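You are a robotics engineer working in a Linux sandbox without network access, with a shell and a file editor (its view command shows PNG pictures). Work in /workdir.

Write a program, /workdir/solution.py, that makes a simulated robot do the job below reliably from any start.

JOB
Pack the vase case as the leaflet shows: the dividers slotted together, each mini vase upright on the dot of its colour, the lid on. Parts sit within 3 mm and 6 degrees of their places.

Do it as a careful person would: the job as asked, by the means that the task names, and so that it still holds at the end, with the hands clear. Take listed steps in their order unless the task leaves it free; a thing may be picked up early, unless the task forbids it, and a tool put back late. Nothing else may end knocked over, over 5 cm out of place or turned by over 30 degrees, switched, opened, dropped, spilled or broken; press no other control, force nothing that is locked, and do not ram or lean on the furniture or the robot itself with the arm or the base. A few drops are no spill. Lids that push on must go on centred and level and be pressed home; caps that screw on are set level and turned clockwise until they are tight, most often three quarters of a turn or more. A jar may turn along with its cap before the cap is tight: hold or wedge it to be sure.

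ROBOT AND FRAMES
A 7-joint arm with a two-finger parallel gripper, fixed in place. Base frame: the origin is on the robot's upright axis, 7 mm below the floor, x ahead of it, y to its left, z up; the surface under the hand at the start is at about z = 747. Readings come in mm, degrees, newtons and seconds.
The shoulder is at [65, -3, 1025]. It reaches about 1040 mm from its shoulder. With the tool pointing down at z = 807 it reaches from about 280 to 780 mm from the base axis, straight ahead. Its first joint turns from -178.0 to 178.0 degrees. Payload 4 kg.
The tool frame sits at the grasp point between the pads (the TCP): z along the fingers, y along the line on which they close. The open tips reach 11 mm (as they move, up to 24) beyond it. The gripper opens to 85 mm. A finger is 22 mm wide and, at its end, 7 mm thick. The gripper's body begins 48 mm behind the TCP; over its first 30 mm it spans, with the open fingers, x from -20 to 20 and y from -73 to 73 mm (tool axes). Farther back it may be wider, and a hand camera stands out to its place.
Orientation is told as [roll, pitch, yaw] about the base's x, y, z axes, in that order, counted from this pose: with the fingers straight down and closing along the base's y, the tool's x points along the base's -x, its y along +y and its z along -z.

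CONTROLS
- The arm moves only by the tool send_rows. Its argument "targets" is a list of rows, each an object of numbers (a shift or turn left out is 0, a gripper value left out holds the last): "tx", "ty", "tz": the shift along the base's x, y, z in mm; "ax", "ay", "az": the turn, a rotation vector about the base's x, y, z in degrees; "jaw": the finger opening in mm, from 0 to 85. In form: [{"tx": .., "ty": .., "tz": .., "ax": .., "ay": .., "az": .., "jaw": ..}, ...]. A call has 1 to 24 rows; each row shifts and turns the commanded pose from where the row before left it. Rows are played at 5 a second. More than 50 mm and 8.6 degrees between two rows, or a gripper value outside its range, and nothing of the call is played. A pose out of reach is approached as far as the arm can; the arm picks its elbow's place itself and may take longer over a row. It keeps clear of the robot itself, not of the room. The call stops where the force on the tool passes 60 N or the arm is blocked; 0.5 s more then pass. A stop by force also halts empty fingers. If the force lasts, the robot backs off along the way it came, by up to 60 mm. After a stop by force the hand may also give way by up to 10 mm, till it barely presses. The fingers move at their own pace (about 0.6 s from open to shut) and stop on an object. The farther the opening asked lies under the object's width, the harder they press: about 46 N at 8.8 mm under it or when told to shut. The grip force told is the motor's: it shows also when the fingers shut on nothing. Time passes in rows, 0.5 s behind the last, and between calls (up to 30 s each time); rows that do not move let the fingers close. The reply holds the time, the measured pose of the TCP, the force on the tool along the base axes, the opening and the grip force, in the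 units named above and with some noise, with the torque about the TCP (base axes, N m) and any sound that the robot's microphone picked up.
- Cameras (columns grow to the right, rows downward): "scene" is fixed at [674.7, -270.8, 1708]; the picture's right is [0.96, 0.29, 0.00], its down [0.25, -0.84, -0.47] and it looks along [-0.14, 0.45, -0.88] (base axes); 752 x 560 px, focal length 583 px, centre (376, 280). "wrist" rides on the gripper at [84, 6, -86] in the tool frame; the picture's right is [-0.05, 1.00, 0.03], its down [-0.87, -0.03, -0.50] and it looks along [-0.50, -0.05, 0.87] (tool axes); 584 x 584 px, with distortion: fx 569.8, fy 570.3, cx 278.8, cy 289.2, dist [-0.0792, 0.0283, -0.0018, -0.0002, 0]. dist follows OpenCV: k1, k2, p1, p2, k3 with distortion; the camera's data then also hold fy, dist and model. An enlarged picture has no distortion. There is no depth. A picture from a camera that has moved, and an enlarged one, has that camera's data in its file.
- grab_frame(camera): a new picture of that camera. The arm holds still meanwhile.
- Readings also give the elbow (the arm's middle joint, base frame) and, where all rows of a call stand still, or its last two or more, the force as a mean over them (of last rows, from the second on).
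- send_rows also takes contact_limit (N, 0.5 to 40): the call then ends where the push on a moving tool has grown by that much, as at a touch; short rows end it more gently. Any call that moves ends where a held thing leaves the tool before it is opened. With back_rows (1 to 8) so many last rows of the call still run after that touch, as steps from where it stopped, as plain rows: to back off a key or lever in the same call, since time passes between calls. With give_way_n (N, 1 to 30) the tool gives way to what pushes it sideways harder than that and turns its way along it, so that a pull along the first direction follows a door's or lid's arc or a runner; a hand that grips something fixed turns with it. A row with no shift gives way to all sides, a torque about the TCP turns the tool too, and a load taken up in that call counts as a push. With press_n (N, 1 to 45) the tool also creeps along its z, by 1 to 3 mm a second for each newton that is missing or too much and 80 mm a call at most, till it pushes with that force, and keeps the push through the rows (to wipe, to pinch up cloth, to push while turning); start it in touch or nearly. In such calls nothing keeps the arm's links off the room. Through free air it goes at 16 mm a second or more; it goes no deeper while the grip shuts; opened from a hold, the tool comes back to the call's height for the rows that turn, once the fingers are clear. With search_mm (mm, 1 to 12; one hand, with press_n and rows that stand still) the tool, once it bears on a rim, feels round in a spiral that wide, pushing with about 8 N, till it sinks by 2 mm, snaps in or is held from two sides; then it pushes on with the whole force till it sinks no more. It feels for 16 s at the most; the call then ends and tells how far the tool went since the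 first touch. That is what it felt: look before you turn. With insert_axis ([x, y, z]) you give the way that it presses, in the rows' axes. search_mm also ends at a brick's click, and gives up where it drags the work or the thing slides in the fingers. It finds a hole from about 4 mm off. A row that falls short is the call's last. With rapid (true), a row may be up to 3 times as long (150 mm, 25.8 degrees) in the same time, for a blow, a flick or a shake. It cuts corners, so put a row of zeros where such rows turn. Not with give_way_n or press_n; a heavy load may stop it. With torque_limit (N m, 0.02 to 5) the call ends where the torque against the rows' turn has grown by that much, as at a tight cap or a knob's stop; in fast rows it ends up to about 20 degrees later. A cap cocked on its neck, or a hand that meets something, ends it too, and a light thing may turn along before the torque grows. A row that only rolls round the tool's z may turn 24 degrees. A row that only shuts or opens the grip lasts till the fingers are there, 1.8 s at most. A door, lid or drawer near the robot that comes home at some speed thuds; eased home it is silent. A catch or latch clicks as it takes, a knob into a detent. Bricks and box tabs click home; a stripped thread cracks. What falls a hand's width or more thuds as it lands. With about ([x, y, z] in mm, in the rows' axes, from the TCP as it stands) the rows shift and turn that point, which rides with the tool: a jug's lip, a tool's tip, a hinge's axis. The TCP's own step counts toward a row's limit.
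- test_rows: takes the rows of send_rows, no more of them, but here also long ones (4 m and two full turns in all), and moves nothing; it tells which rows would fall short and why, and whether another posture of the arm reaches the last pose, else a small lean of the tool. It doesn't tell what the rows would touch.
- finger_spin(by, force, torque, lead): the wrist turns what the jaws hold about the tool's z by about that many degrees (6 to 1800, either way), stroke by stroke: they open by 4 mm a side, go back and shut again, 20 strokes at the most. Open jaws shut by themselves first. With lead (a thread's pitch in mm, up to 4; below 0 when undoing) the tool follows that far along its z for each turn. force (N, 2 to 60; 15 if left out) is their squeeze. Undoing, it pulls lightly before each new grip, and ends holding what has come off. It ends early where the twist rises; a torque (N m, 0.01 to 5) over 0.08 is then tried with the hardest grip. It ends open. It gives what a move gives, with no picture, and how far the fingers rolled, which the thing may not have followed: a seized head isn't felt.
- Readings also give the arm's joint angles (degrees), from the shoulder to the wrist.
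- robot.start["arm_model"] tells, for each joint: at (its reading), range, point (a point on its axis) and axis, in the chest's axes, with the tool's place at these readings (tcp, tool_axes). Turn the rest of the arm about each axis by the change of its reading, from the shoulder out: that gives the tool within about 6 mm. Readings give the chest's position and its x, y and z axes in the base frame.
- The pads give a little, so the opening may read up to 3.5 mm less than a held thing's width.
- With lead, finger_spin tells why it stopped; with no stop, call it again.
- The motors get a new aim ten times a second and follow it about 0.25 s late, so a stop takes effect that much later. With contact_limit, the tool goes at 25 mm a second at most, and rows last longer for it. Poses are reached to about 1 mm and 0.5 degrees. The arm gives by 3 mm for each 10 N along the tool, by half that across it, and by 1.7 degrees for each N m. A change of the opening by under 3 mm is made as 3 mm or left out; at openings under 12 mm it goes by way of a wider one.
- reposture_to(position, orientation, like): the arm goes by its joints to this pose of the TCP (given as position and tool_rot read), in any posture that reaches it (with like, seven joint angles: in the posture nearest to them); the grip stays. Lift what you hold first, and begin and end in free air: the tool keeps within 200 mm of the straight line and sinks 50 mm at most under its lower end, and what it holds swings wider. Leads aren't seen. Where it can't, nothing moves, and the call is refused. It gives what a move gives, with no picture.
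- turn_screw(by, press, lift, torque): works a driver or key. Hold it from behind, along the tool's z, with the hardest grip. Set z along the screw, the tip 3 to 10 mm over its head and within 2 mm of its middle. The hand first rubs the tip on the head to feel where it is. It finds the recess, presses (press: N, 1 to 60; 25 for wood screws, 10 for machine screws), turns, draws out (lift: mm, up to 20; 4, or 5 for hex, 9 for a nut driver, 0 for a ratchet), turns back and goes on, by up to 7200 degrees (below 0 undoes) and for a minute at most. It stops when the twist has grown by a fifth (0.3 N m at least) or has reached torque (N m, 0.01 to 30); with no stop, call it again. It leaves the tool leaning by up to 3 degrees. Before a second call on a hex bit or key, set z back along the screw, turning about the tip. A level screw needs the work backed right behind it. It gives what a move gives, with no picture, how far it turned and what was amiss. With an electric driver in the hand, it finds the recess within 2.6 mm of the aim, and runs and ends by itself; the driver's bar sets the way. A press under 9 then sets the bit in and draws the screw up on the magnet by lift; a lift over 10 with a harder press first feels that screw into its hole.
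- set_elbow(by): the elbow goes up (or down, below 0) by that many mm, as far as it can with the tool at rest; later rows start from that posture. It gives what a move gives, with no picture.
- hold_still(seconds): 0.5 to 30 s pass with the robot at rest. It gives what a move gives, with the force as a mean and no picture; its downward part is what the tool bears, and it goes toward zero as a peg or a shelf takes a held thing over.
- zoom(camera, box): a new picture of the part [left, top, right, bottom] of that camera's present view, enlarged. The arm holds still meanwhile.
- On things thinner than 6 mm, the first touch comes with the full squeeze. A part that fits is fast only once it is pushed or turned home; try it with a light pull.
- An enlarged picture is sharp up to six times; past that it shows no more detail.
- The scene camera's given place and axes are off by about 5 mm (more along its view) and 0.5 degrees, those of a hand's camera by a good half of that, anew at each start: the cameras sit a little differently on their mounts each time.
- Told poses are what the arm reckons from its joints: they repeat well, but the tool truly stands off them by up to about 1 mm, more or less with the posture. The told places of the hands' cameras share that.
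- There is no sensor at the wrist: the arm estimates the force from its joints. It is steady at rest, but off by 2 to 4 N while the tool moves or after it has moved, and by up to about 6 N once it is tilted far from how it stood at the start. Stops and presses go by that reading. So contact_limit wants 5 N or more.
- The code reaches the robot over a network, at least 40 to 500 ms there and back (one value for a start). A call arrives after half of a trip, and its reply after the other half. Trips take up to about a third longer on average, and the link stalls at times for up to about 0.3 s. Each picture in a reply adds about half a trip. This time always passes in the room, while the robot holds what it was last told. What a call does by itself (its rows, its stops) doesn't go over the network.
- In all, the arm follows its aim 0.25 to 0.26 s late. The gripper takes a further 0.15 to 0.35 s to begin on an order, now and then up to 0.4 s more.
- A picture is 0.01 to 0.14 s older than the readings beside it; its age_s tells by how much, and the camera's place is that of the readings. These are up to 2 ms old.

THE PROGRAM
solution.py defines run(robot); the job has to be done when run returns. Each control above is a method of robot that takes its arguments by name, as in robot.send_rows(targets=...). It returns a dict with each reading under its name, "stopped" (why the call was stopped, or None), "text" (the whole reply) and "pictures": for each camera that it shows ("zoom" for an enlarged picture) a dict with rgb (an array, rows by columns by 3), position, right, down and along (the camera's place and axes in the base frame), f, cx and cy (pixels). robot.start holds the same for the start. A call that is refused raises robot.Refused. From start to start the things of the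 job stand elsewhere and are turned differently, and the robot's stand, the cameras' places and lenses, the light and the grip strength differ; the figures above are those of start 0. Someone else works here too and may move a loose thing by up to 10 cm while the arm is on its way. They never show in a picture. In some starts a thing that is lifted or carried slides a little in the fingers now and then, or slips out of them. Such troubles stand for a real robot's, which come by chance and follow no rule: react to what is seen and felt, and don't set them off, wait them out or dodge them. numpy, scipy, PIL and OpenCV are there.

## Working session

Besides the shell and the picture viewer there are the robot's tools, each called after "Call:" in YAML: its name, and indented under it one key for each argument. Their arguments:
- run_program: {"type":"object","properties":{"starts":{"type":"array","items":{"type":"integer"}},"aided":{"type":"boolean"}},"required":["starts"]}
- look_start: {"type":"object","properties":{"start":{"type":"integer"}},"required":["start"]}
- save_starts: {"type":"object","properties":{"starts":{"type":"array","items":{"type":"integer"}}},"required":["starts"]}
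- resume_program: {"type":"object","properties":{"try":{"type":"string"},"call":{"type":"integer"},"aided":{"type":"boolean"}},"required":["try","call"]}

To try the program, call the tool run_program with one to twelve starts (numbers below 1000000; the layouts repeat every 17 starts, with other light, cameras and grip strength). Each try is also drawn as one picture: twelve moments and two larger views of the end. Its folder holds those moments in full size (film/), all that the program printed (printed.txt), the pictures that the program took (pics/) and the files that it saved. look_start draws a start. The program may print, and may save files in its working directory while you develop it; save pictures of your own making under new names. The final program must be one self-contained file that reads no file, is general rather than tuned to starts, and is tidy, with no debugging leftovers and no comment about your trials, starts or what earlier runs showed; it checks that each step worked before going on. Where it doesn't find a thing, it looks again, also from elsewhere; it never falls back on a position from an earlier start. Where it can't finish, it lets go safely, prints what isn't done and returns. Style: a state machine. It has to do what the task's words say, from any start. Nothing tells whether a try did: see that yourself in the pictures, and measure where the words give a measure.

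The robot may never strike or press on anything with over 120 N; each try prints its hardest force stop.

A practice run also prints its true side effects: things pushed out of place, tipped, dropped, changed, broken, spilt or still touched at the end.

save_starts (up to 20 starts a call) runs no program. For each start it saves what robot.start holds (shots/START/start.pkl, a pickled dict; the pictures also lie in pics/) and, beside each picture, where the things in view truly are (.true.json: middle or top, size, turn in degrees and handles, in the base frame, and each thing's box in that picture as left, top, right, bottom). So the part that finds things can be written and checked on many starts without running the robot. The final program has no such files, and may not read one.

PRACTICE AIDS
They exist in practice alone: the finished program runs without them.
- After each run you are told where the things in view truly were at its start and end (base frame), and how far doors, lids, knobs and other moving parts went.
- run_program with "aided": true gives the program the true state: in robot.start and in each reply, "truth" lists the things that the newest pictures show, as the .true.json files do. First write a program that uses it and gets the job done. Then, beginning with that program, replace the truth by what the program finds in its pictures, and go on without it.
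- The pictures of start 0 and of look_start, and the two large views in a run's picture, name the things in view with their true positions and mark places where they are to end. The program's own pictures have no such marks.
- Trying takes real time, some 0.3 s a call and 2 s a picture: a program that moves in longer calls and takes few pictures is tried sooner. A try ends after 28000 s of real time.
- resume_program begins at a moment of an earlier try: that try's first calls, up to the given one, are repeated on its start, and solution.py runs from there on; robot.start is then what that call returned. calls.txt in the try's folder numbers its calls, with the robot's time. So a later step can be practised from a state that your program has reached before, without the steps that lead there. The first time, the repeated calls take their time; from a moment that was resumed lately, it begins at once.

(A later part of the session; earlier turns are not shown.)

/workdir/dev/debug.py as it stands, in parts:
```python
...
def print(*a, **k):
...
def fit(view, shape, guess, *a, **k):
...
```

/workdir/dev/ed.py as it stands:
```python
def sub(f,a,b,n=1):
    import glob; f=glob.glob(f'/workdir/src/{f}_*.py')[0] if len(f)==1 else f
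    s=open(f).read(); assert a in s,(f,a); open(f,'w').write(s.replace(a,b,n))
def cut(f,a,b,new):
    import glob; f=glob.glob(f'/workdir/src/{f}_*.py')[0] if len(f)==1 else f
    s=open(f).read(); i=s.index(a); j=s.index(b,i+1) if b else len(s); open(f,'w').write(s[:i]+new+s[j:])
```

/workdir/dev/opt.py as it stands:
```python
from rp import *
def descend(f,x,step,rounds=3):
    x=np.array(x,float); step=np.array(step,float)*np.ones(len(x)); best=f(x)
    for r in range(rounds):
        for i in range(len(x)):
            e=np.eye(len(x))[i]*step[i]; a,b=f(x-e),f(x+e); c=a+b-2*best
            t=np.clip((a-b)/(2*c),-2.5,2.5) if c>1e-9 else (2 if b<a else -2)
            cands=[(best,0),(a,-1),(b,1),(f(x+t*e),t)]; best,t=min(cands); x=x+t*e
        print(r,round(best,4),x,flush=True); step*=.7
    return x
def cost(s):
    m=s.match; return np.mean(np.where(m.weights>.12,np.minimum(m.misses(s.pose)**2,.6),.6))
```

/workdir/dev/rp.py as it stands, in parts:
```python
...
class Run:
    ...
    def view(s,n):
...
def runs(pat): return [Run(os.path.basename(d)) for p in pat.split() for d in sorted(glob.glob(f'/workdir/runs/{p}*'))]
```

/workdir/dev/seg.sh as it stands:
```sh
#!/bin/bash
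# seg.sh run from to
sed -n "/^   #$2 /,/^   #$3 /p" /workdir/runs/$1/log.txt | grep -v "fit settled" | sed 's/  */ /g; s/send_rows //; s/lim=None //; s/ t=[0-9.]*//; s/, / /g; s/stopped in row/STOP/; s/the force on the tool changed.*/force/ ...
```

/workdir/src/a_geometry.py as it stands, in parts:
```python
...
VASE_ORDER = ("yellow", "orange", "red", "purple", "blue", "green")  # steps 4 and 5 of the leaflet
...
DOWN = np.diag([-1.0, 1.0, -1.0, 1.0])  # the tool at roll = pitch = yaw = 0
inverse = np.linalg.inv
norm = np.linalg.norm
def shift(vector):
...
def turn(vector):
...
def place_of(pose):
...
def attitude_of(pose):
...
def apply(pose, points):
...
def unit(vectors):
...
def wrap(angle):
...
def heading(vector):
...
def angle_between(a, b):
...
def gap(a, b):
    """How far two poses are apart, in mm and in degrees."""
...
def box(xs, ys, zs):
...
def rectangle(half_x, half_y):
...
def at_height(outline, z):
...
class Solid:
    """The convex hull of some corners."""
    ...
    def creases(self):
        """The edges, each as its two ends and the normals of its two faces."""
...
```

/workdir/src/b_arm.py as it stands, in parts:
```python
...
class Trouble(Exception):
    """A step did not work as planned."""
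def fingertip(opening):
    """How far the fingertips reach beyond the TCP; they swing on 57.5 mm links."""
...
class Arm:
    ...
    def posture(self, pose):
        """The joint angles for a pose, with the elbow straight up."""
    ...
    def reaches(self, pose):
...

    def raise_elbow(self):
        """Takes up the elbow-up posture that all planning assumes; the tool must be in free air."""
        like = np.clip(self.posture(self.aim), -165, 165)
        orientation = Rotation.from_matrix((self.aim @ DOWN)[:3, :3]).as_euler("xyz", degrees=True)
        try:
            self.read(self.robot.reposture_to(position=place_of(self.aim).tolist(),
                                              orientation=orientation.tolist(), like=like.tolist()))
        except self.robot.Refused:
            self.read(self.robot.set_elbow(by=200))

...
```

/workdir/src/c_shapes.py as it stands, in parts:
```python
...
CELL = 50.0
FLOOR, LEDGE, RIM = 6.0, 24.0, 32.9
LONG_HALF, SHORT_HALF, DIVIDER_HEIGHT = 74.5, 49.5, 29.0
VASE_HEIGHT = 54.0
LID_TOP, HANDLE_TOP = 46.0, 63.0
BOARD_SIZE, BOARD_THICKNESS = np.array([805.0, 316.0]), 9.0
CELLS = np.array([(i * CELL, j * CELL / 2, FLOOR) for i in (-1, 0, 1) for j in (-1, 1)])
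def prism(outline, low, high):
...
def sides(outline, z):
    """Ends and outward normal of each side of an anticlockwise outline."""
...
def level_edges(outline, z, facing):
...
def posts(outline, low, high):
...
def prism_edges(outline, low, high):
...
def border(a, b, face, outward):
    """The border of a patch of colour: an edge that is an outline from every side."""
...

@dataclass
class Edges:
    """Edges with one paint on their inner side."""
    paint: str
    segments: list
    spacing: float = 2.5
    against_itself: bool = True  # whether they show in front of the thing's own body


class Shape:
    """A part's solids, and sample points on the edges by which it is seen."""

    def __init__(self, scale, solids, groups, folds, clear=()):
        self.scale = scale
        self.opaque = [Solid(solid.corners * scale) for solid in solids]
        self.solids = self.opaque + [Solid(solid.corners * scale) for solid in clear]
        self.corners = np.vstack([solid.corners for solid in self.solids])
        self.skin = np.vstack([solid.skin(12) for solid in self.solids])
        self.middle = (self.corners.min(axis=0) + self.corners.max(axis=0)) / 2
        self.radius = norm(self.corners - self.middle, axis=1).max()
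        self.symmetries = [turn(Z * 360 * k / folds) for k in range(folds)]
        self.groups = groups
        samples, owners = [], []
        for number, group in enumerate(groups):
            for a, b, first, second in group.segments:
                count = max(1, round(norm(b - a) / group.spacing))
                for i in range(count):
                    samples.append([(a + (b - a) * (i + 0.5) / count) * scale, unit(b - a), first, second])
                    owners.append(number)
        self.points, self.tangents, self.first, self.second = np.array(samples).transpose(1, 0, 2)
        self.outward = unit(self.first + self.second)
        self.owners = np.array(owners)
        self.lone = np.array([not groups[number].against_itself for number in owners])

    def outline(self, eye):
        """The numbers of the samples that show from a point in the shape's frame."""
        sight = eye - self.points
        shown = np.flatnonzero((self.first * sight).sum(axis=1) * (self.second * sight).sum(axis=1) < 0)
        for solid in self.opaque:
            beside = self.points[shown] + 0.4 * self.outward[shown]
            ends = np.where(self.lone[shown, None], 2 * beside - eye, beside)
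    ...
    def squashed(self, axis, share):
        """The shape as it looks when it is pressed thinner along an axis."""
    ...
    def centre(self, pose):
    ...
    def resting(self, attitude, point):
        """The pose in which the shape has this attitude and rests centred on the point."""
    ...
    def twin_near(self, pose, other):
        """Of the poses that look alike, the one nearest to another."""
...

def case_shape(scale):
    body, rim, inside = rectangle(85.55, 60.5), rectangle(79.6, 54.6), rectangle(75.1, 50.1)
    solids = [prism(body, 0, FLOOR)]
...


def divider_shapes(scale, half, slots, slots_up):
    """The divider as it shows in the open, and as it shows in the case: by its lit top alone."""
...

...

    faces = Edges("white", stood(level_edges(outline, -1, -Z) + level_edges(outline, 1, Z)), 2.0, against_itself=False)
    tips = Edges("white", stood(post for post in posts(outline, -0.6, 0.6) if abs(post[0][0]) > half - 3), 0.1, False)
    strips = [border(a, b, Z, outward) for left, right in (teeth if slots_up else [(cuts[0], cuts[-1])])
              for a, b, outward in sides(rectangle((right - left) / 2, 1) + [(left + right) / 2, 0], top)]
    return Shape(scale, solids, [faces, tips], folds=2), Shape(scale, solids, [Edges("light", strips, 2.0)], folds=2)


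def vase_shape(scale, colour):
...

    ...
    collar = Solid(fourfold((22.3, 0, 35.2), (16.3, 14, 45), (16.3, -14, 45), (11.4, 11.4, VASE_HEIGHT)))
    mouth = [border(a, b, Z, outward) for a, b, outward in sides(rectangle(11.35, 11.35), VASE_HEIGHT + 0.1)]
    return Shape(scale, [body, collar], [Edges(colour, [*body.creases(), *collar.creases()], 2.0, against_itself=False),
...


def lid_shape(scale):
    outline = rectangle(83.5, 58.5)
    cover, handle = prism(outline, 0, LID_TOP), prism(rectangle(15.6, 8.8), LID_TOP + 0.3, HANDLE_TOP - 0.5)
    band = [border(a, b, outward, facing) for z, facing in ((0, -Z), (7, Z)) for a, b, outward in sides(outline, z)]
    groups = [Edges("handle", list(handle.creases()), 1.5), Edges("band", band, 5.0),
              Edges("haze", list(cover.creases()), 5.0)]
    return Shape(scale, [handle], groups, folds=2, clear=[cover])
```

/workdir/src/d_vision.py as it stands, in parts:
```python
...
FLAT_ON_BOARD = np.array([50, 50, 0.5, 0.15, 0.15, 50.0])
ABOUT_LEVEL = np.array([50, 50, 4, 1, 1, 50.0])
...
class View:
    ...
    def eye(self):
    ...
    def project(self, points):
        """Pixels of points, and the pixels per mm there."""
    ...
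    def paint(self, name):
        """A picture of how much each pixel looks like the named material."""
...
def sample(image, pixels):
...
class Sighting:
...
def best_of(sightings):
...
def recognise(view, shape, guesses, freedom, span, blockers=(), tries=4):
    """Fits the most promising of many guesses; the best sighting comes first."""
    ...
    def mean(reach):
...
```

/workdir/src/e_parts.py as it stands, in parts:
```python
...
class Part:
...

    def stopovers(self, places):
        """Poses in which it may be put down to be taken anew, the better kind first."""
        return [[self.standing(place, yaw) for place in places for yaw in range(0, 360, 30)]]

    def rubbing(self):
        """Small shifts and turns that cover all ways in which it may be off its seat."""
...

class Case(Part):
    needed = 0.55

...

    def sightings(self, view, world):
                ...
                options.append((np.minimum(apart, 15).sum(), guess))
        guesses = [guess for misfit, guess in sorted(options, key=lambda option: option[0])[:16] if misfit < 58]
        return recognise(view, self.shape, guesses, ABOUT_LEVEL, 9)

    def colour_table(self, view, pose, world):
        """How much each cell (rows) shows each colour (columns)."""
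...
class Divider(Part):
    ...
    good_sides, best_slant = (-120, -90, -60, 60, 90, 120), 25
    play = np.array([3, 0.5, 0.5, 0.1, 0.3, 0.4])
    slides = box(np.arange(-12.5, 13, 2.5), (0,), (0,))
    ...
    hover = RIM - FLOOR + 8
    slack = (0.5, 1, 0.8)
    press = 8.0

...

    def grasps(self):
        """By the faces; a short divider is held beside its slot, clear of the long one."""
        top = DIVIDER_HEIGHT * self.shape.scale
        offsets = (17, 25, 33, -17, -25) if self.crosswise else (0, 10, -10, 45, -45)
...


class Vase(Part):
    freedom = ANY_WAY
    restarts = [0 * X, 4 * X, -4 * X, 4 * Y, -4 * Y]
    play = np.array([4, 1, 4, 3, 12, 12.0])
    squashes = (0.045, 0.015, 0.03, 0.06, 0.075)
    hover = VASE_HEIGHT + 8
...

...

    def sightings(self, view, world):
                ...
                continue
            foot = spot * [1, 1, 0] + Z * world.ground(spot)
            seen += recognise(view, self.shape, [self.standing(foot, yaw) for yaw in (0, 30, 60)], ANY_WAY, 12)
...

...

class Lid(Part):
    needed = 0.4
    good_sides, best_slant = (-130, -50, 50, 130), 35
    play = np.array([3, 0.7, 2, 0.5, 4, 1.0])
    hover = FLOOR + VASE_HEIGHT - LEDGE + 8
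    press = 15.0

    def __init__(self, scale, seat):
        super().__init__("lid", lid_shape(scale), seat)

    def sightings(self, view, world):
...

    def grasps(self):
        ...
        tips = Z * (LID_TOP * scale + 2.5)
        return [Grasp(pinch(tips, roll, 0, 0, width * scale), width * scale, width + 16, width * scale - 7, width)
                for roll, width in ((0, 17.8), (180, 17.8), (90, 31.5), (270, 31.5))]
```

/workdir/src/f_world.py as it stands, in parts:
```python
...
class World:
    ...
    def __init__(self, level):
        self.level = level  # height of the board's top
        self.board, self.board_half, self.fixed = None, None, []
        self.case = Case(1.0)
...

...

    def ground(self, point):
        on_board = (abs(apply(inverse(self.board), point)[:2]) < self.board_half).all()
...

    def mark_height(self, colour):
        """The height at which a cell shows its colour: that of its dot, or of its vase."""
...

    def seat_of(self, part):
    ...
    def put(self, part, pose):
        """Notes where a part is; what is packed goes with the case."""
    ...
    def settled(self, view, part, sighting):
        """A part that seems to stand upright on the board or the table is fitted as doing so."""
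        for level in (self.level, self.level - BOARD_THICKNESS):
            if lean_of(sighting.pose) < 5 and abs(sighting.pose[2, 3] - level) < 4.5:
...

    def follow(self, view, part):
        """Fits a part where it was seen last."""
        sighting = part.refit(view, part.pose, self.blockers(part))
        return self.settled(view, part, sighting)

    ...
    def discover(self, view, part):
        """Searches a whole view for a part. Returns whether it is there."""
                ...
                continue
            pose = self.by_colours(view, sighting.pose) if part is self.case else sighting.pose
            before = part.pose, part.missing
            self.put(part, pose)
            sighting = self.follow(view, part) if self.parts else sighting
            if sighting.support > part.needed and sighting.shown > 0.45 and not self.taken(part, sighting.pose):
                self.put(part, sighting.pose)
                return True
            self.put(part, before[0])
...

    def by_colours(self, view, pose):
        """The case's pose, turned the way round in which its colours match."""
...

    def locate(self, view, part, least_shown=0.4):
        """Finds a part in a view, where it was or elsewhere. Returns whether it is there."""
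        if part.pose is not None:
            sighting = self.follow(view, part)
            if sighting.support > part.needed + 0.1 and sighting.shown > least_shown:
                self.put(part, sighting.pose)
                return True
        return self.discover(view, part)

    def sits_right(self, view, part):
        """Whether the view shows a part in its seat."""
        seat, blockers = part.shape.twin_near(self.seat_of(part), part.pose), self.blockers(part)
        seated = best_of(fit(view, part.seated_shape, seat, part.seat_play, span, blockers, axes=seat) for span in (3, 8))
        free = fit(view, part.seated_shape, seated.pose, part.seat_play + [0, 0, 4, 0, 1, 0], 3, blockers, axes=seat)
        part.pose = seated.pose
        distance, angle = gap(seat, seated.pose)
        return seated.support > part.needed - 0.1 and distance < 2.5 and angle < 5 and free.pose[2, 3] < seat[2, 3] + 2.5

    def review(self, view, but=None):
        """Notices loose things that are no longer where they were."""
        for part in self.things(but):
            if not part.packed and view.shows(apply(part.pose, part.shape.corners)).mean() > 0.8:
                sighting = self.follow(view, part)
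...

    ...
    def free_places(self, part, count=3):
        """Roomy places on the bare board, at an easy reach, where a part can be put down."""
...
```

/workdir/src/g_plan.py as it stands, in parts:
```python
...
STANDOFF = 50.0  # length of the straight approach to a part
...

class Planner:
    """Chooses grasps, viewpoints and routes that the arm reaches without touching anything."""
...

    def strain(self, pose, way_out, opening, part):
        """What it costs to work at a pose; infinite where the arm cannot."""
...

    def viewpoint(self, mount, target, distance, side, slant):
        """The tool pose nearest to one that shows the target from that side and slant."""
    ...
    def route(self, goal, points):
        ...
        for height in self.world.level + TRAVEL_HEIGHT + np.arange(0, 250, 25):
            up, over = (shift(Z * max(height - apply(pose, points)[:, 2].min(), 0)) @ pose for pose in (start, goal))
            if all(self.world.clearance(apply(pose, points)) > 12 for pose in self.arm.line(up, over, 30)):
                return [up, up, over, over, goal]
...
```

View /workdir/v/a.jpg

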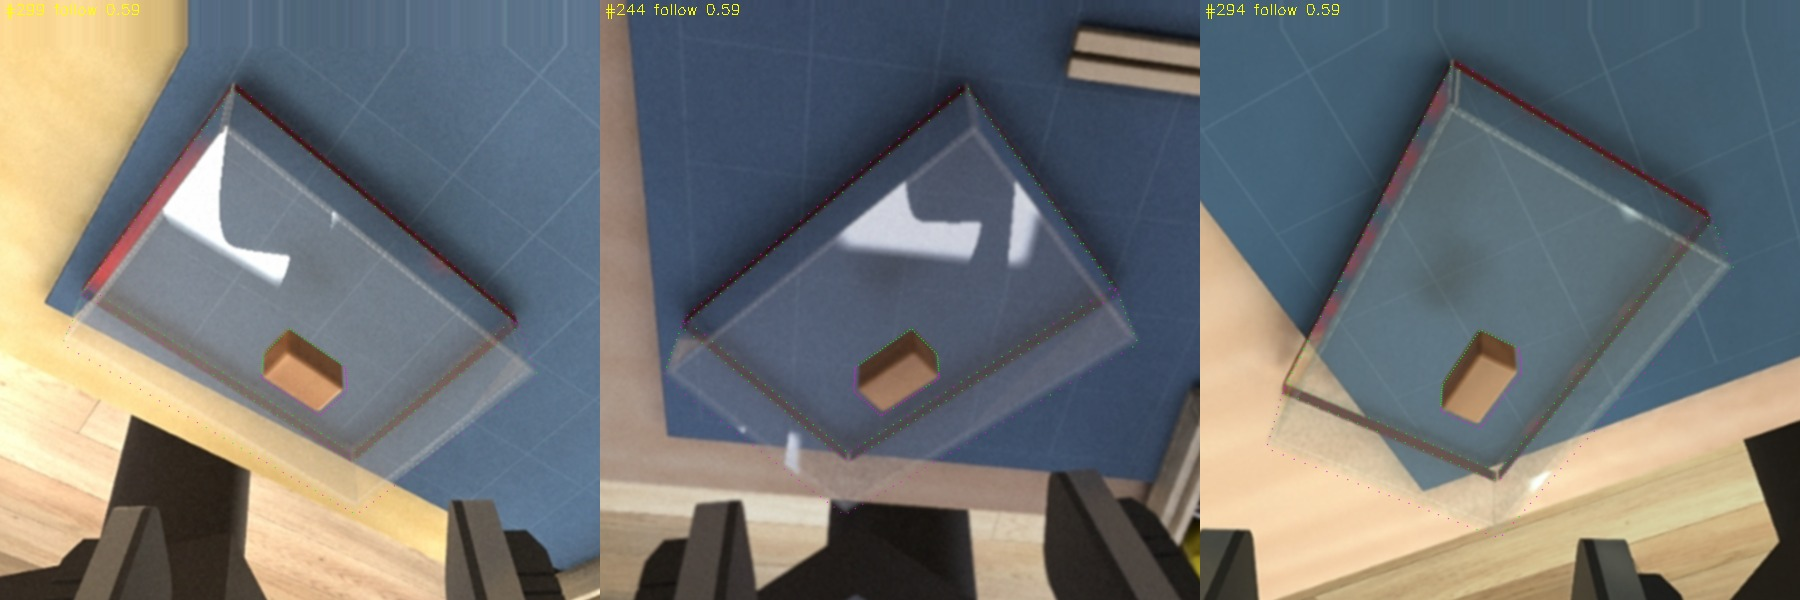

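```bash
cd /workdir/dev && cat > t14.py <<'E'
from opt import *
def mk(p,scale):
    bx,by,cx,cy,top,hx,hy,htop,hb,b0,b1=p
    cover,handle=prism(rectangle(cx,cy),0,top),prism(rectangle(hx,hy),hb,htop)
    band=[border(a,b,o,f) for z,f in((b0,-Z),(b1,Z)) for a,b,o in sides(rectangle(bx,by),z)]
    o=rectangle(cx,cy)
    return Shape(scale,[handle],[Edges("handle",list(handle.creases()),1.5),Edges("band",band,5.),Edges("haze",level_edges(o,top,Z)+posts(o,8,top),5.)],folds=2)
D=[]
for R in runs('011_start0 011_start3 011_start5 011_start2 010_start4'):
    L=[f for f in R.fits if f['who'] in('load','watch_load') and f['name']=='lid'][0]['n']
    ns=[n for n in R.pics if n<L][-2:]+R.pics[1:14]
    c=0
    for n in ns:
        v=R.view(n); t=[t for t in v.truth if 'lid' in t['name']]
        if not t: continue
        g=shift([*t[0]['centre'][:2],R.level])@turn(Z*t[0]['yaw']); s=fit(v,lid_shape(R.k),g,FLAT_ON_BOARD,2)
        if s.shown>.6 and c<5: D.append((v,R.k,s.pose)); c+=1
print(len(D))
Solid.skin=lambda s,x:s.corners
def f(p,ret=False):
    S={k:mk(p,k) for k in {d[1] for d in D}}; out=[fit(v,S[k],g,FLAT_ON_BOARD,2) for v,k,g in D]
    return out if ret else np.mean([s.error for s in out])
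x=descend(f,[83.3,58.3,83,58,45,15.5,8.8,61.8,45,0,7],.5,5)
print(np.round([s.support for s in f(x,True)],2))
E
python t14.py
```

```text
17
0 0.4415 [83.8  59.3  83.   57.88 44.75 14.5   8.3  61.8  44.5  -0.5   7.5 ]
1 0.4166 [84.29 58.95 83.3  57.93 44.4  14.66  8.31 61.45 44.85 -0.33  7.5 ]
2 0.4123 [84.14 58.95 83.35 58.05 44.4  14.8   8.31 61.29 44.92 -0.33  7.5 ]
3 0.4116 [84.14 58.95 83.35 58.05 44.4  14.8   8.36 61.29 45.   -0.3   7.5 ]
4 0.4113 [84.14 58.95 83.33 58.05 44.4  14.85  8.36 61.29 45.   -0.3   7.62]
[0.79 0.92 0.82 0.83 0.85 0.84 0.54 0.76 0.86 0.6  0.85 0.92 0.88 0.72 0.73 0.82 0.59]
```

```bash
cd /workdir && dev/seg.sh 011_start3 249 263 | grep -v "load\|pic" | cut -c1-125; echo; dev/seg.sh 011_start2 281 294 | grep -v "load\|pic"| cut -c1-125; echo;  dev/seg.sh 011_start5 303 310 | grep -v "load\|pic"| cut -c1-125; grep CAL runs/011_start{2,3,5}/log.txt | cut -c1-150
```

```text
 #249 n=11 lim=6.0 p=[347.4 369.7 820.6] r=[0.0 -0.1 176.4] F=[-1.4 1.2 -2.2] w=33.5 0.0N 
 #250 n=1 p=[347.2 369.5 820.8] r=[0.0 0.0 176.4] F=[-1.6 0.8 -1.5] w=17.2 16.8N 
 #251 n=4 p=[347.4 370.4 841.4] r=[0.0 0.0 176.4] F=[-0.8 -0.1 -6.3] w=17.2 16.2N 
 plan [ 0. 0. 72.47] pitch 0 17.63295986130299 True
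CARRY lid cpu 35
 #252 n=17 p=[438.3 125.1 888.3] r=[0.0 0.3 134.3] F=[0.0 1.7 -2.6] w=17.2 16.7N 
 locate case sup 0.77 shown 0.45 d [-0.1 0.1 0.2] [0. 0. 0.]
 = lid [438.7 125.04 816.68] ERR [ 0.81 -0.18 0.63] yaw 0.7 lean 0.4/0
 = case [437.17 125.81 748.17] ERR [ 1.17 -0.19 0.46] yaw -0.5 lean 0.0/0
SEAT lid cpu 35
 #254 n=3 p=[436.9 126.5 884.3] r=[0.2 0.8 133.9] F=[0.3 0.7 -2.6] w=17.2 16.9N 
 #255 n=24 lim=6.0 p=[437.2 126.7 853.3] r=[0.1 0.2 133.9] F=[0.7 0.5 -3.0] w=17.2 16.5N STOP 24: force
 #256 n=2 p=[437.2 126.6 857.3] r=[0.2 0.7 133.9] F=[-0.2 0.9 -4.9] w=17.2 16.5N 
 locate case sup 0.69 shown 0.37 d [-0.2 0.1 -0.1] [ 0. -0. -0.1]
 #258 n=1 p=[437.7 126.8 857.1] r=[-0.2 0.9 133.9] F=[-0.7 0.7 -4.1] w=17.2 16.8N 
 #259 n=9 lim=6.0 p=[438.1 127.1 853.1] r=[-0.1 0.4 133.9] F=[-0.4 1.0 -1.6] w=17.2 16.4N STOP 5: force
 #260 n=24 p=[437.4 125.6 852.2] r=[-0.2 1.2 134.5] F=[-0.5 0.5 -3.5] w=17.2 17.0N 
 #261 n=24 p=[437.5 126.1 852.2] r=[0.1 1.0 133.9] F=[0.4 0.9 -2.8] w=17.2 16.5N 
 #262 n=6 lim=6.0 p=[437.3 126.4 844.6] r=[0.2 1.0 133.8] F=[0.7 1.4 -2.4] w=17.2 16.4N 

 locate case sup 0.78 shown 0.53 d [ 0.1 -0.2 -0. ] [ 0. -0. 0.1]
 = lid [437.89 296.14 820.9 ] ERR [-0.07 -0.6 -0.9 ] yaw -0.2 lean 0.5/0
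 = case [436.71 296.56 753.33] ERR [-0.29 0.56 -0.78] yaw -0.3 lean 0.0/0
SEAT lid cpu 38
 #282 n=3 p=[436.0 295.9 887.4] r=[0.2 0.6 -132.4] F=[-1.1 0.0 -0.5] w=16.8 41.6N 
 #283 n=24 lim=6.0 p=[436.5 295.7 855.9] r=[0.1 0.1 -132.4] F=[0.6 -1.3 0.7] w=16.8 41.1N STOP 24: force
 #284 n=2 p=[437.1 295.9 860.2] r=[-0.2 0.7 -132.4] F=[-0.2 -0.5 -1.3] w=16.8 41.6N 
 locate case sup 0.76 shown 0.44 d [0.3 0.3 0. ] [0. 0. 0.]
 #286 n=1 p=[436.4 296.9 859.5] r=[-0.2 0.7 -132.4] F=[0.2 -0.8 -1.2] w=16.8 40.9N 
 #287 n=9 lim=6.0 p=[436.7 297.0 856.3] r=[0.1 0.3 -132.9] F=[-0.2 1.5 0.4] w=16.8 41.1N STOP 5: force
 #288 n=24 p=[435.8 297.3 854.8] r=[-0.1 0.3 -132.4] F=[-0.7 1.3 -1.3] w=16.8 41.1N 
 #289 n=24 p=[436.5 296.8 855.0] r=[-0.1 0.3 -132.8] F=[-1.7 1.4 -1.7] w=16.8 41.2N 
 #290 n=6 lim=6.0 p=[436.9 296.8 846.9] r=[-0.1 0.2 -132.8] F=[-0.7 1.5 0.1] w=16.8 41.0N 
 locate case sup 0.70 shown 0.42 d [ 0.8 -0.8 0. ] [-0. 0. -0.5]
 #292 n=8 lim=15.0 p=[437.0 296.9 846.6] r=[0.0 0.1 -132.8] F=[-1.9 0.6 7.9] w=16.8 41.3N 
 seated [-0.65 0. -0.9 ] [-0.4 0.21 0.21]
RELEASE lid cpu 39
 #293 n=1 p=[435.9 296.4 846.6] r=[0.0 0.2 -132.7] F=[-0.4 1.1 0.4] w=16.8 41.4N 
 #294 n=1 p=[436.0 296.5 846.6] r=[0.0 0.2 -132.8] F=[-0.4 1.0 -0.2] w=22.8 0.1N 

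 locate case sup 0.75 shown 0.44 d [ 0.4 0.4 -0.1] [ 0. -0. -0.]
 = lid [527.5 267. 809.19] ERR [0.54 1.12 1.35] yaw 0.5 lean 0.2/0
 = case [527.12 266.92 740.12] ERR [ 0.12 0.92 -0.48] yaw -0.2 lean 0.0/0
SEAT lid cpu 46
 #304 n=3 p=[525.9 266.0 876.2] r=[-0.4 0.2 -145.8] F=[-1.0 -1.0 -0.9] w=17.1 30.9N 
 #305 n=24 lim=6.0 p=[525.4 265.8 839.9] r=[-0.4 0.2 -145.8] F=[-1.5 -1.4 -1.5] w=17.1 31.1N 
 #306 n=4 lim=6.0 p=[525.8 266.0 837.2] r=[-0.2 0.3 -145.9] F=[-1.5 -1.5 3.8] w=17.1 30.8N 
 locate case sup 0.65 shown 0.38 d [ 0. -0.2 0.4] [-0. -0. -0.2]
 #308 n=8 lim=15.0 p=[526.1 266.2 837.1] r=[-0.2 0.3 -145.9] F=[-2.2 -2.7 12.0] w=17.1 30.8N 
 seated [ 0.78 -0.79 -0.16] [-0.03 -0.59 0.55]
RELEASE lid cpu 46
 #309 n=1 p=[525.3 266.0 837.2] r=[-0.2 0.3 -145.8] F=[-0.5 -0.6 1.0] w=17.1 30.8N 
 #310 n=1 p=[525.4 266.0 836.0] r=[-0.2 0.3 -145.8] F=[-0.9 0.7 1.8] w=23.6 0.1N 
runs/011_start2/log.txt:CALIBRATE  cpu 0
runs/011_start2/log.txt:CAL [-0.85  0.09 -0.39] [ 0.12  0.08 -0.02] [436.17 296.14 753.58] 0.1 (np.float64(0.9663764567879415), 0.19216674794388863)
runs/011_start3/log.txt:CALIBRATE  cpu 1
runs/011_start3/log.txt:CAL [-2.5  -0.74 -0.25] [-0.31 -0.07  0.31] [435.89 125.51 748.14] 0.19 (np.float64(0.9906157225451117), 0.1739994348602113)
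runs/011_start5/log.txt:CALIBRATE  cpu 0
runs/011_start5/log.txt:CAL [ 0.73 -0.11 -3.01] [-0.06 -0.1  -0.02] [527.93 266.83 740.42] 0.14 (np.float64(0.9972635168561726), 0.17085340251781636)
```

```bash
cd /workdir/dev && python - <<'E'
from ed import *
# ---- shapes
sub('c','LID_TOP, HANDLE_TOP = 46.0, 63.0','LID_TOP, HANDLE_TOP = 44.5, 61.4')
cut('c','def case_shape','def divider_shapes','''def mouth_edges(pose=np.eye(4)):
    outline = apply(pose, at_height(rectangle(11.35, 11.35), VASE_HEIGHT + 0.1))
    return [border(a, b, Z, outward) for a, b, outward in sides(outline[:, :2], outline[0, 2])]


def case_shape(scale, vases=()):
    """`vases` are the poses of those in the case; each hides its dot and shows its mouth instead."""
    body, rim, inside = rectangle(85.55, 60.5), rectangle(79.6, 54.6), rectangle(*INSIDE)
    solids = [prism(body, 0, FLOOR)]
    for (x, y), top in ((body[1], LEDGE), (rim[1], RIM)):
        for side in (-1, 1):
            solids.append(Solid(box((side * INSIDE[0], side * x), (-y, y), (0, top))))
            solids.append(Solid(box((-x, x), (side * INSIDE[1], side * y), (0, top))))
    tops = [border(a, b, Z, outward) for outline in (rim, inside[::-1]) for a, b, outward in sides(outline, RIM)]
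    vases = [shift(place_of(pose) / scale) @ attitude_of(pose) for pose in vases]
    empty = [cell for cell in CELLS if all(norm(cell - place_of(pose)) > CELL / 2 for pose in vases)]
    angles = np.radians(np.arange(0, 360, 15))
    circle = 15.45 * np.column_stack([np.cos(angles), np.sin(angles)])
    dots = [border(a, b, Z, outward) for cell in empty for a, b, outward in sides(circle + cell[:2], FLOOR + 0.1)]
    groups = [Edges("dot", dots, 4.0), Edges("wood", prism_edges(body, 0.4, LEDGE - 0.9), 3.0), Edges("light", tops, 5.0),
              Edges("dark", [edge for pose in vases for edge in mouth_edges(pose)], 4.0)]
    return Shape(scale, solids, groups, folds=2)


''')
sub('c','FLOOR, LEDGE, RIM = 6.0, 24.0, 32.9','INSIDE = np.array([75.1, 50.1])  # half the length and width of the case\'s floor\nFLOOR, LEDGE, RIM = 6.0, 24.0, 32.9')
cut('c','    tips = Edges','    strips = ','')
sub('c','[faces, tips]','[faces]')
cut('c','    mouth = [border','def lid_shape','''    facets = Edges(colour, [*body.creases(), *collar.creases()], 2.0, against_itself=False)
    return Shape(scale, [body, collar], [facets, Edges("dark", mouth_edges(), 2.0)], folds=4)


''')
cut('c','def lid_shape',None,'''def lid_shape(scale):
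    outline = rectangle(83.3, 58.1)
    handle = prism(rectangle(14.85, 8.35), LID_TOP + 0.5, HANDLE_TOP)
    band = [border(a, b, outward, facing) for z, facing in ((-0.2, -Z), (7.5, Z))
            for a, b, outward in sides(rectangle(84.1, 59.0), z)]
    groups = [Edges("handle", list(handle.creases()), 1.5), Edges("band", band, 5.0),
              Edges("haze", level_edges(outline, LID_TOP, Z) + posts(outline, 8, LID_TOP), 5.0)]
    return Shape(scale, [handle], groups, folds=2, clear=[prism(outline, 0, LID_TOP)])


''')
# ---- arm
sub('b','    def raise_elbow','''    def drawn_in(self, pose):
        """The pose, moved toward the shoulder by as little as it takes to reach it."""
        inward = unit((self.shoulder - place_of(pose)) * [1, 1, 0])
        return next(filter(self.reaches, (shift(inward * way) @ pose for way in range(0, 80, 4))), pose)

    def raise_elbow''')
# ---- parts
cut('e','@dataclass\nclass Grasp','class Case','''@dataclass
class Grasp:
    tool: np.ndarray  # the tool in the frame of the held part
    width: float  # of the part between the pads
    opened: float  # the jaw on the way to the part
    shut: float
    cost: float
    bank: float = 0.0  # how far the closing fingers tip the part about its x

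    @property
    def loose(self):
        return self.width + 6

    def holds(self, opening):
        return self.shut + 0.7 < opening < self.width + 4

    def at(self, pose):
        """The tool pose for taking a part that has this pose."""
        return pose @ shift(Z * 5) @ turn(X * self.bank) @ shift(-Z * 5) @ self.tool


def pinch(point, roll, pitch, depth, width):
    """The tool pose whose fingertips reach `depth` past a point of a part."""
    return shift(point) @ turn(Z * roll) @ turn(Y * pitch) @ DOWN @ shift(Z * (depth - fingertip(width)))


class Part:
    """A thing of the job. Its frame is at the middle of its foot, z up."""
    needed = 0.7  # support at which a sighting counts
    good_sides, best_slant = (), 18
    freedom = FLAT_ON_BOARD
    restarts = box((0, -5, 5), (0, -5, 5), (0,))
    play = np.array([4, 1, 4, 3, 12, 12.0])  # how it can shift in the fingers, along the tool's axes
    slides = box((0, -4, 4, -8, 8), (0,), (0, 5))
    squashes = (0,)  # shares of its width by which it may give in the grip
    seat_play = FLAT_ON_BOARD  # how it can shift in its seat
    hover = 0.0  # height over its seat from which it is aimed
    entered = 3.5  # height over its seat below which it is past all edges
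    slack = (1, 1, 1)  # how far to rub it along x and y and about z
    tolerance = 2.2  # how far beside its seat it may be let go
    press = 0.0  # force with which it is pushed home

    def __init__(self, name, shape, seat=None):
        self.name, self.shape, self.seat = name, shape, seat
        self.seated_shape = shape
        self.pose = None  # where it was seen last
        self.origin = None  # where it was picked up last
        self.missing = True
        self.packed = False

    def standing(self, point, yaw):
        return self.shape.resting(turn(Z * yaw), point)

    def best_side(self, bearing):
        """The side from which it shows best, counted from the far side."""
        return min((wrap(heading(self.pose[:3, 0]) + side - bearing) for side in self.good_sides), key=abs, default=0)

    def refit(self, view, blockers, in_case):
        """Fits the part near its pose, from several starts so as not to settle on a neighbouring edge."""
        shape = self.seated_shape if in_case else self.shape
        return best_of(fit(view, shape, self.pose @ shift(step), self.freedom, 3.5, blockers, self.pose)
                       for step in self.restarts)

    def refit_held(self, view, tool, in_hand, blockers):
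        """Fits the part in the fingers, where it may have slid and may be squashed."""
        shapes = [self.shape.squashed(in_hand[1, :3], share) for share in self.squashes]
        slid = best_of(fit(view, shapes[0], tool @ shift(slide) @ in_hand, self.play, 2.4, blockers, tool)
                       for slide in self.slides)
        guess = shift(self.shape.centre(slid.pose) - self.shape.centre(tool @ in_hand)) @ tool @ in_hand
        return best_of([slid, *(fit(view, shape, guess, self.play, 2.4, blockers, tool) for shape in shapes[1:])])

    def stopovers(self, places):
        """Poses in which it may be put down to be taken anew, the better kind first."""
        return [[self.standing(place, yaw) for place in places for yaw in range(0, 360, 30)]]

    def rubbing(self):
        """Small shifts and turns that cover all ways in which it may be off its seat."""
        time = np.linspace(0, 2 * math.pi, 48)
        steps = np.zeros((len(time), 6))
        steps[:, [0, 1, 5]] = np.sin(time[:, None] * [2, 5, 3]) * self.slack
        return steps


''')
sub('e','''        guesses = [guess for misfit, guess in sorted(options, key=lambda option: option[0])[:16] if misfit < 58]
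        return recognise(view, self.shape, guesses, ABOUT_LEVEL, 9)
''','''        guesses = [self.by_colours(view, guess, world)
                   for misfit, guess in sorted(options, key=lambda option: option[0])[:16] if misfit < 58]
        return recognise(view, self.shape, guesses, ABOUT_LEVEL, 9)

    def by_colours(self, view, pose, world):
        """The pose, turned the way round in which the colours match."""
        if self.colours is None:
            return pose
        columns = [VASE_ORDER.index(colour) for colour in self.colours]
        return max((pose @ twin for twin in self.shape.symmetries),
                   key=lambda twin: self.colour_table(view, twin, world)[range(len(CELLS)), columns].sum())

    def fill(self, vases):
        self.shape = self.seated_shape = case_shape(self.shape.scale, [inverse(self.pose) @ vase.pose for vase in vases])
''')
cut('e','''    play = np.array([3, 0.5, 0.5, 0.1, 0.3, 0.4])''','    slack = (0.5','''    play = np.array([0.01, 0.5, 0.01, 0.1, 0.01, 0.2])
    slides = [0 * X]
    seat_play = np.array([0.2, 5, 0.1, 0.1, 0.1, 50])
    hover = RIM - FLOOR + 8
    entered = 9.0
''')
sub('e','slack = (0.5, 1, 0.8)','slack = (0.8, 1, 0.8)')
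cut('e','''    def grasps(self):
        """By the faces''','class Vase','''    @functools.cached_property
    def grasps(self):
        """By the faces, with one tip in the camera's view and the fingers clear of the crossings."""
        top = DIVIDER_HEIGHT * self.shape.scale
        offsets = (25, 33, 18) if self.crosswise else (12, 45, 58)
        return [Grasp(twin @ pinch((-x, 0, top), 0, 0, 15, 2), 2, 13, 0, abs(x - offsets[0]) + 12 * abs(bank), bank)
                for twin in self.shape.symmetries for x in offsets for bank in np.arange(-7.5, 8, 1.5)]

    def tip(self, in_hand):
        """The lower corner of the end that the camera sees, in the tool frame."""
        return max(apply(in_hand, [(side * self.half, 0, 2) for side in (-1, 1)]), key=lambda corner: corner[0])

    def slide(self, view, tool, in_hand, colour):
        """How far it has slid lengthwise, read from where its tip ends in front of a dot of that colour."""
        slides = np.arange(-12, 12, 0.2)
        points = self.tip(in_hand) + box(slides, (-4.5, 0, 4.5), (0,)).reshape(-1, 3, 3)
        left, middle, right = sample(view.paint(colour), view.project(apply(tool, points))[0]).T
        covered = 0.55 * np.minimum(left, right) - middle
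        return slides[np.argmax(np.cumsum(covered) - 0.05 * abs(slides))]


''')
sub('e','''    play = np.array([4, 1, 4, 3, 12, 12.0])
    squashes = (0.045''','    squashes = (0.045')
sub('e','''    def grasps(self):
        """Across two''','''    @functools.cached_property
    def grasps(self):
        """Across two''')
cut('e','''class Lid''','    def __init__(self, scale, seat):\n        super().__init__("lid"','''class Lid(Part):
    needed = 0.45
    good_sides, best_slant = (-130, -50, 50, 130), 35
    play = np.array([3, 0.5, 0.3, 0.1, 2, 0.1])
    hover = FLOOR + VASE_HEIGHT - LEDGE + 8
    entered = 5.0
    slack = (1.2, 1, 0.7)
    press = 15.0

''')
sub('e','''    def grasps(self):
        scale = self.shape.scale
        tips = Z * (LID_TOP * scale + 2.5)''','''    @functools.cached_property
    def grasps(self):
        scale = self.shape.scale
        tips = Z * (LID_TOP * scale + 3)''')
sub('e','((0, 17.8), (180, 17.8), (90, 31.5), (270, 31.5))','((0, 17.3), (180, 17.3), (90, 30.3), (270, 30.3))')
sub('e','width * scale - 7, width)','width * scale - 8, width)')
# ---- world
sub('f','self.board, self.board_half, self.fixed = None, None, []','self.board, self.board_half, self.fixed = shift(Z * level), BOARD_SIZE / 2, []')
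cut('f','    def ground(','    def mark_height','''    def in_case(self, point):
        if not self.parts:
            return False
        return (abs(apply(inverse(self.case.pose), point)[:2]) < INSIDE * self.case.shape.scale).all()

    def grounds(self, part, point):
        """The heights at which a part may stand at this point, the likelier first."""
        if part is not self.case and self.in_case(point):
            return [self.case.pose[2, 3] + FLOOR * self.case.shape.scale]
        beyond = (abs(apply(inverse(self.board), point)[:2]) - self.board_half).max()
        return [self.level] * (beyond < 10) + [self.level - BOARD_THICKNESS] * (beyond > -10)

''')
sub('f','[self.level] * (beyond < 10) + [self.level - BOARD_THICKNESS] * (beyond > -10)','[z for z, there in ((self.level, beyond < 10), (self.level - BOARD_THICKNESS, beyond > -10)) if there]')
sub('e','world.ground(spot)','world.grounds(self, spot)[0]')
sub('f','for level in (self.level, self.level - BOARD_THICKNESS):','for level in self.grounds(part, place_of(sighting.pose)):')
sub('f','upright on the board or the table is','upright on the ground is')
sub('f','sighting = part.refit(view, part.pose, self.blockers(part))','sighting = part.refit(view, self.blockers(part), self.in_case(place_of(part.pose)))')
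sub('f','''            pose = self.by_colours(view, sighting.pose) if part is self.case else sighting.pose
''','')
sub('f','''            self.put(part, pose)
            sighting = self.follow''','''            self.put(part, sighting.pose)
            sighting = self.follow''')
cut('f','    def by_colours','    def review','''    def locate(self, view, part, least_shown=0.4):
        """Finds a part in a view, where it was or elsewhere. Returns whether it is there."""
        if part.pose is not None:
            sighting = self.follow(view, part)
            unmoved = not part.missing and max(gap(sighting.pose, part.pose)) < 2
            if sighting.support > part.needed + (-0.05 if unmoved else 0.1) and sighting.shown > least_shown:
                self.put(part, sighting.pose)
                return True
        return self.discover(view, part)

    def sits_right(self, view, part):
        """Whether the view shows a part in its seat."""
        seat, blockers = part.shape.twin_near(self.seat_of(part), part.pose), self.blockers(part)
        seated = best_of(fit(view, part.seated_shape, seat, part.seat_play, span, blockers, axes=seat) for span in (3, 8))
        if seated.support < part.needed - 0.1:
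            return False
        free = fit(view, part.seated_shape, seated.pose, part.seat_play + [0, 0, 4, 0, 1, 0], 3, blockers, axes=seat)
        part.pose = seated.pose
        distance, angle = gap(seat, seated.pose)
        return distance < 2.6 and angle < 5.3 and free.pose[2, 3] < seat[2, 3] + 2.6

''')
# ---- planner
cut('g','@dataclass\nclass Plan','class Planner','''@dataclass
class Plan:
    grasp: Grasp
    goal: np.ndarray  # where the part is to go
    final: bool  # whether that is its seat, or a place at which to take it anew


''')
cut('g','    def strain','    def viewpoint','''    def strain(self, pose, opening, part):
        """What it costs to work on a part at a tool pose; infinite where the arm cannot."""
        way = [pose @ shift(-Z * share * STANDOFF) for share in (0, 0.3, 1)]
        if not all(map(self.arm.reaches, way)):
            return math.inf
        room = min(self.room(step, opening, part) for step in way)
        if room < 0.8:
            return math.inf
        twist = abs(self.arm.posture(pose)[6])
        lean = angle_between(pose[:3, 2], -Z)
        stretched = not self.arm.reaches(shift(Z * 50) @ way[-1])
        return 60 / min(room, 8) + 0.05 * twist + max(twist - 120, 0) + 0.02 * lean ** 2 + 25 * stretched

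    def choose(self, part):
        """The best way to take a part to its seat or, failing that, nearer to it."""
        holds = [(grasp.cost + self.strain(grasp.at(part.pose), grasp.opened, part), grasp) for grasp in part.grasps]
        return self.deliver(part, sorted((hold for hold in holds if hold[0] < math.inf), key=lambda hold: hold[0]))

    def deliver(self, part, holds):
        """The best plan for any of these (cost, grasp) pairs."""
        seats = [self.world.seat_of(part) @ twin for twin in part.shape.symmetries]
        for goals in [seats, *part.stopovers(self.world.free_places(part))]:
            best, least = None, math.inf
            for (cost, grasp), goal in itertools.product(holds, goals):
                if cost < least:
                    cost += self.strain(goal @ grasp.tool, grasp.loose, part)
                    if cost < least:
                        best, least = Plan(grasp, goal, goals is seats), cost
            if best:
                return best
        raise Trouble(f"the hand has no room to move the {part.name}")

''')
sub('g','''            up, over = (shift(Z * max(height - apply(pose, points)[:, 2].min(), 0)) @ pose for pose in (start, goal))
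''','''            up, over = (self.arm.drawn_in(shift(Z * max(height - apply(pose, points)[:, 2].min(), 0)) @ pose)
                        for pose in (start, goal))
''')
sub('e','''    def tip(self, in_hand):''','''    def stopovers(self, places):
        """It stands up only where it came from."""
        return [] if self.origin is None else [[self.origin]]

    def tip(self, in_hand):''')
E
grep -n "^import\|^from" ../src/a_geometry.py
```

```text
8:import collections
9:import copy
10:import functools
11:import itertools
12:import math
13:from dataclasses import dataclass
14:from enum import Enum, auto
16:import cv2
17:import numpy as np
18:from scipy import ndimage
19:from scipy.optimize import least_squares, linear_sum_assignment
20:from scipy.spatial import ConvexHull
21:from scipy.spatial.transform import Rotation
```

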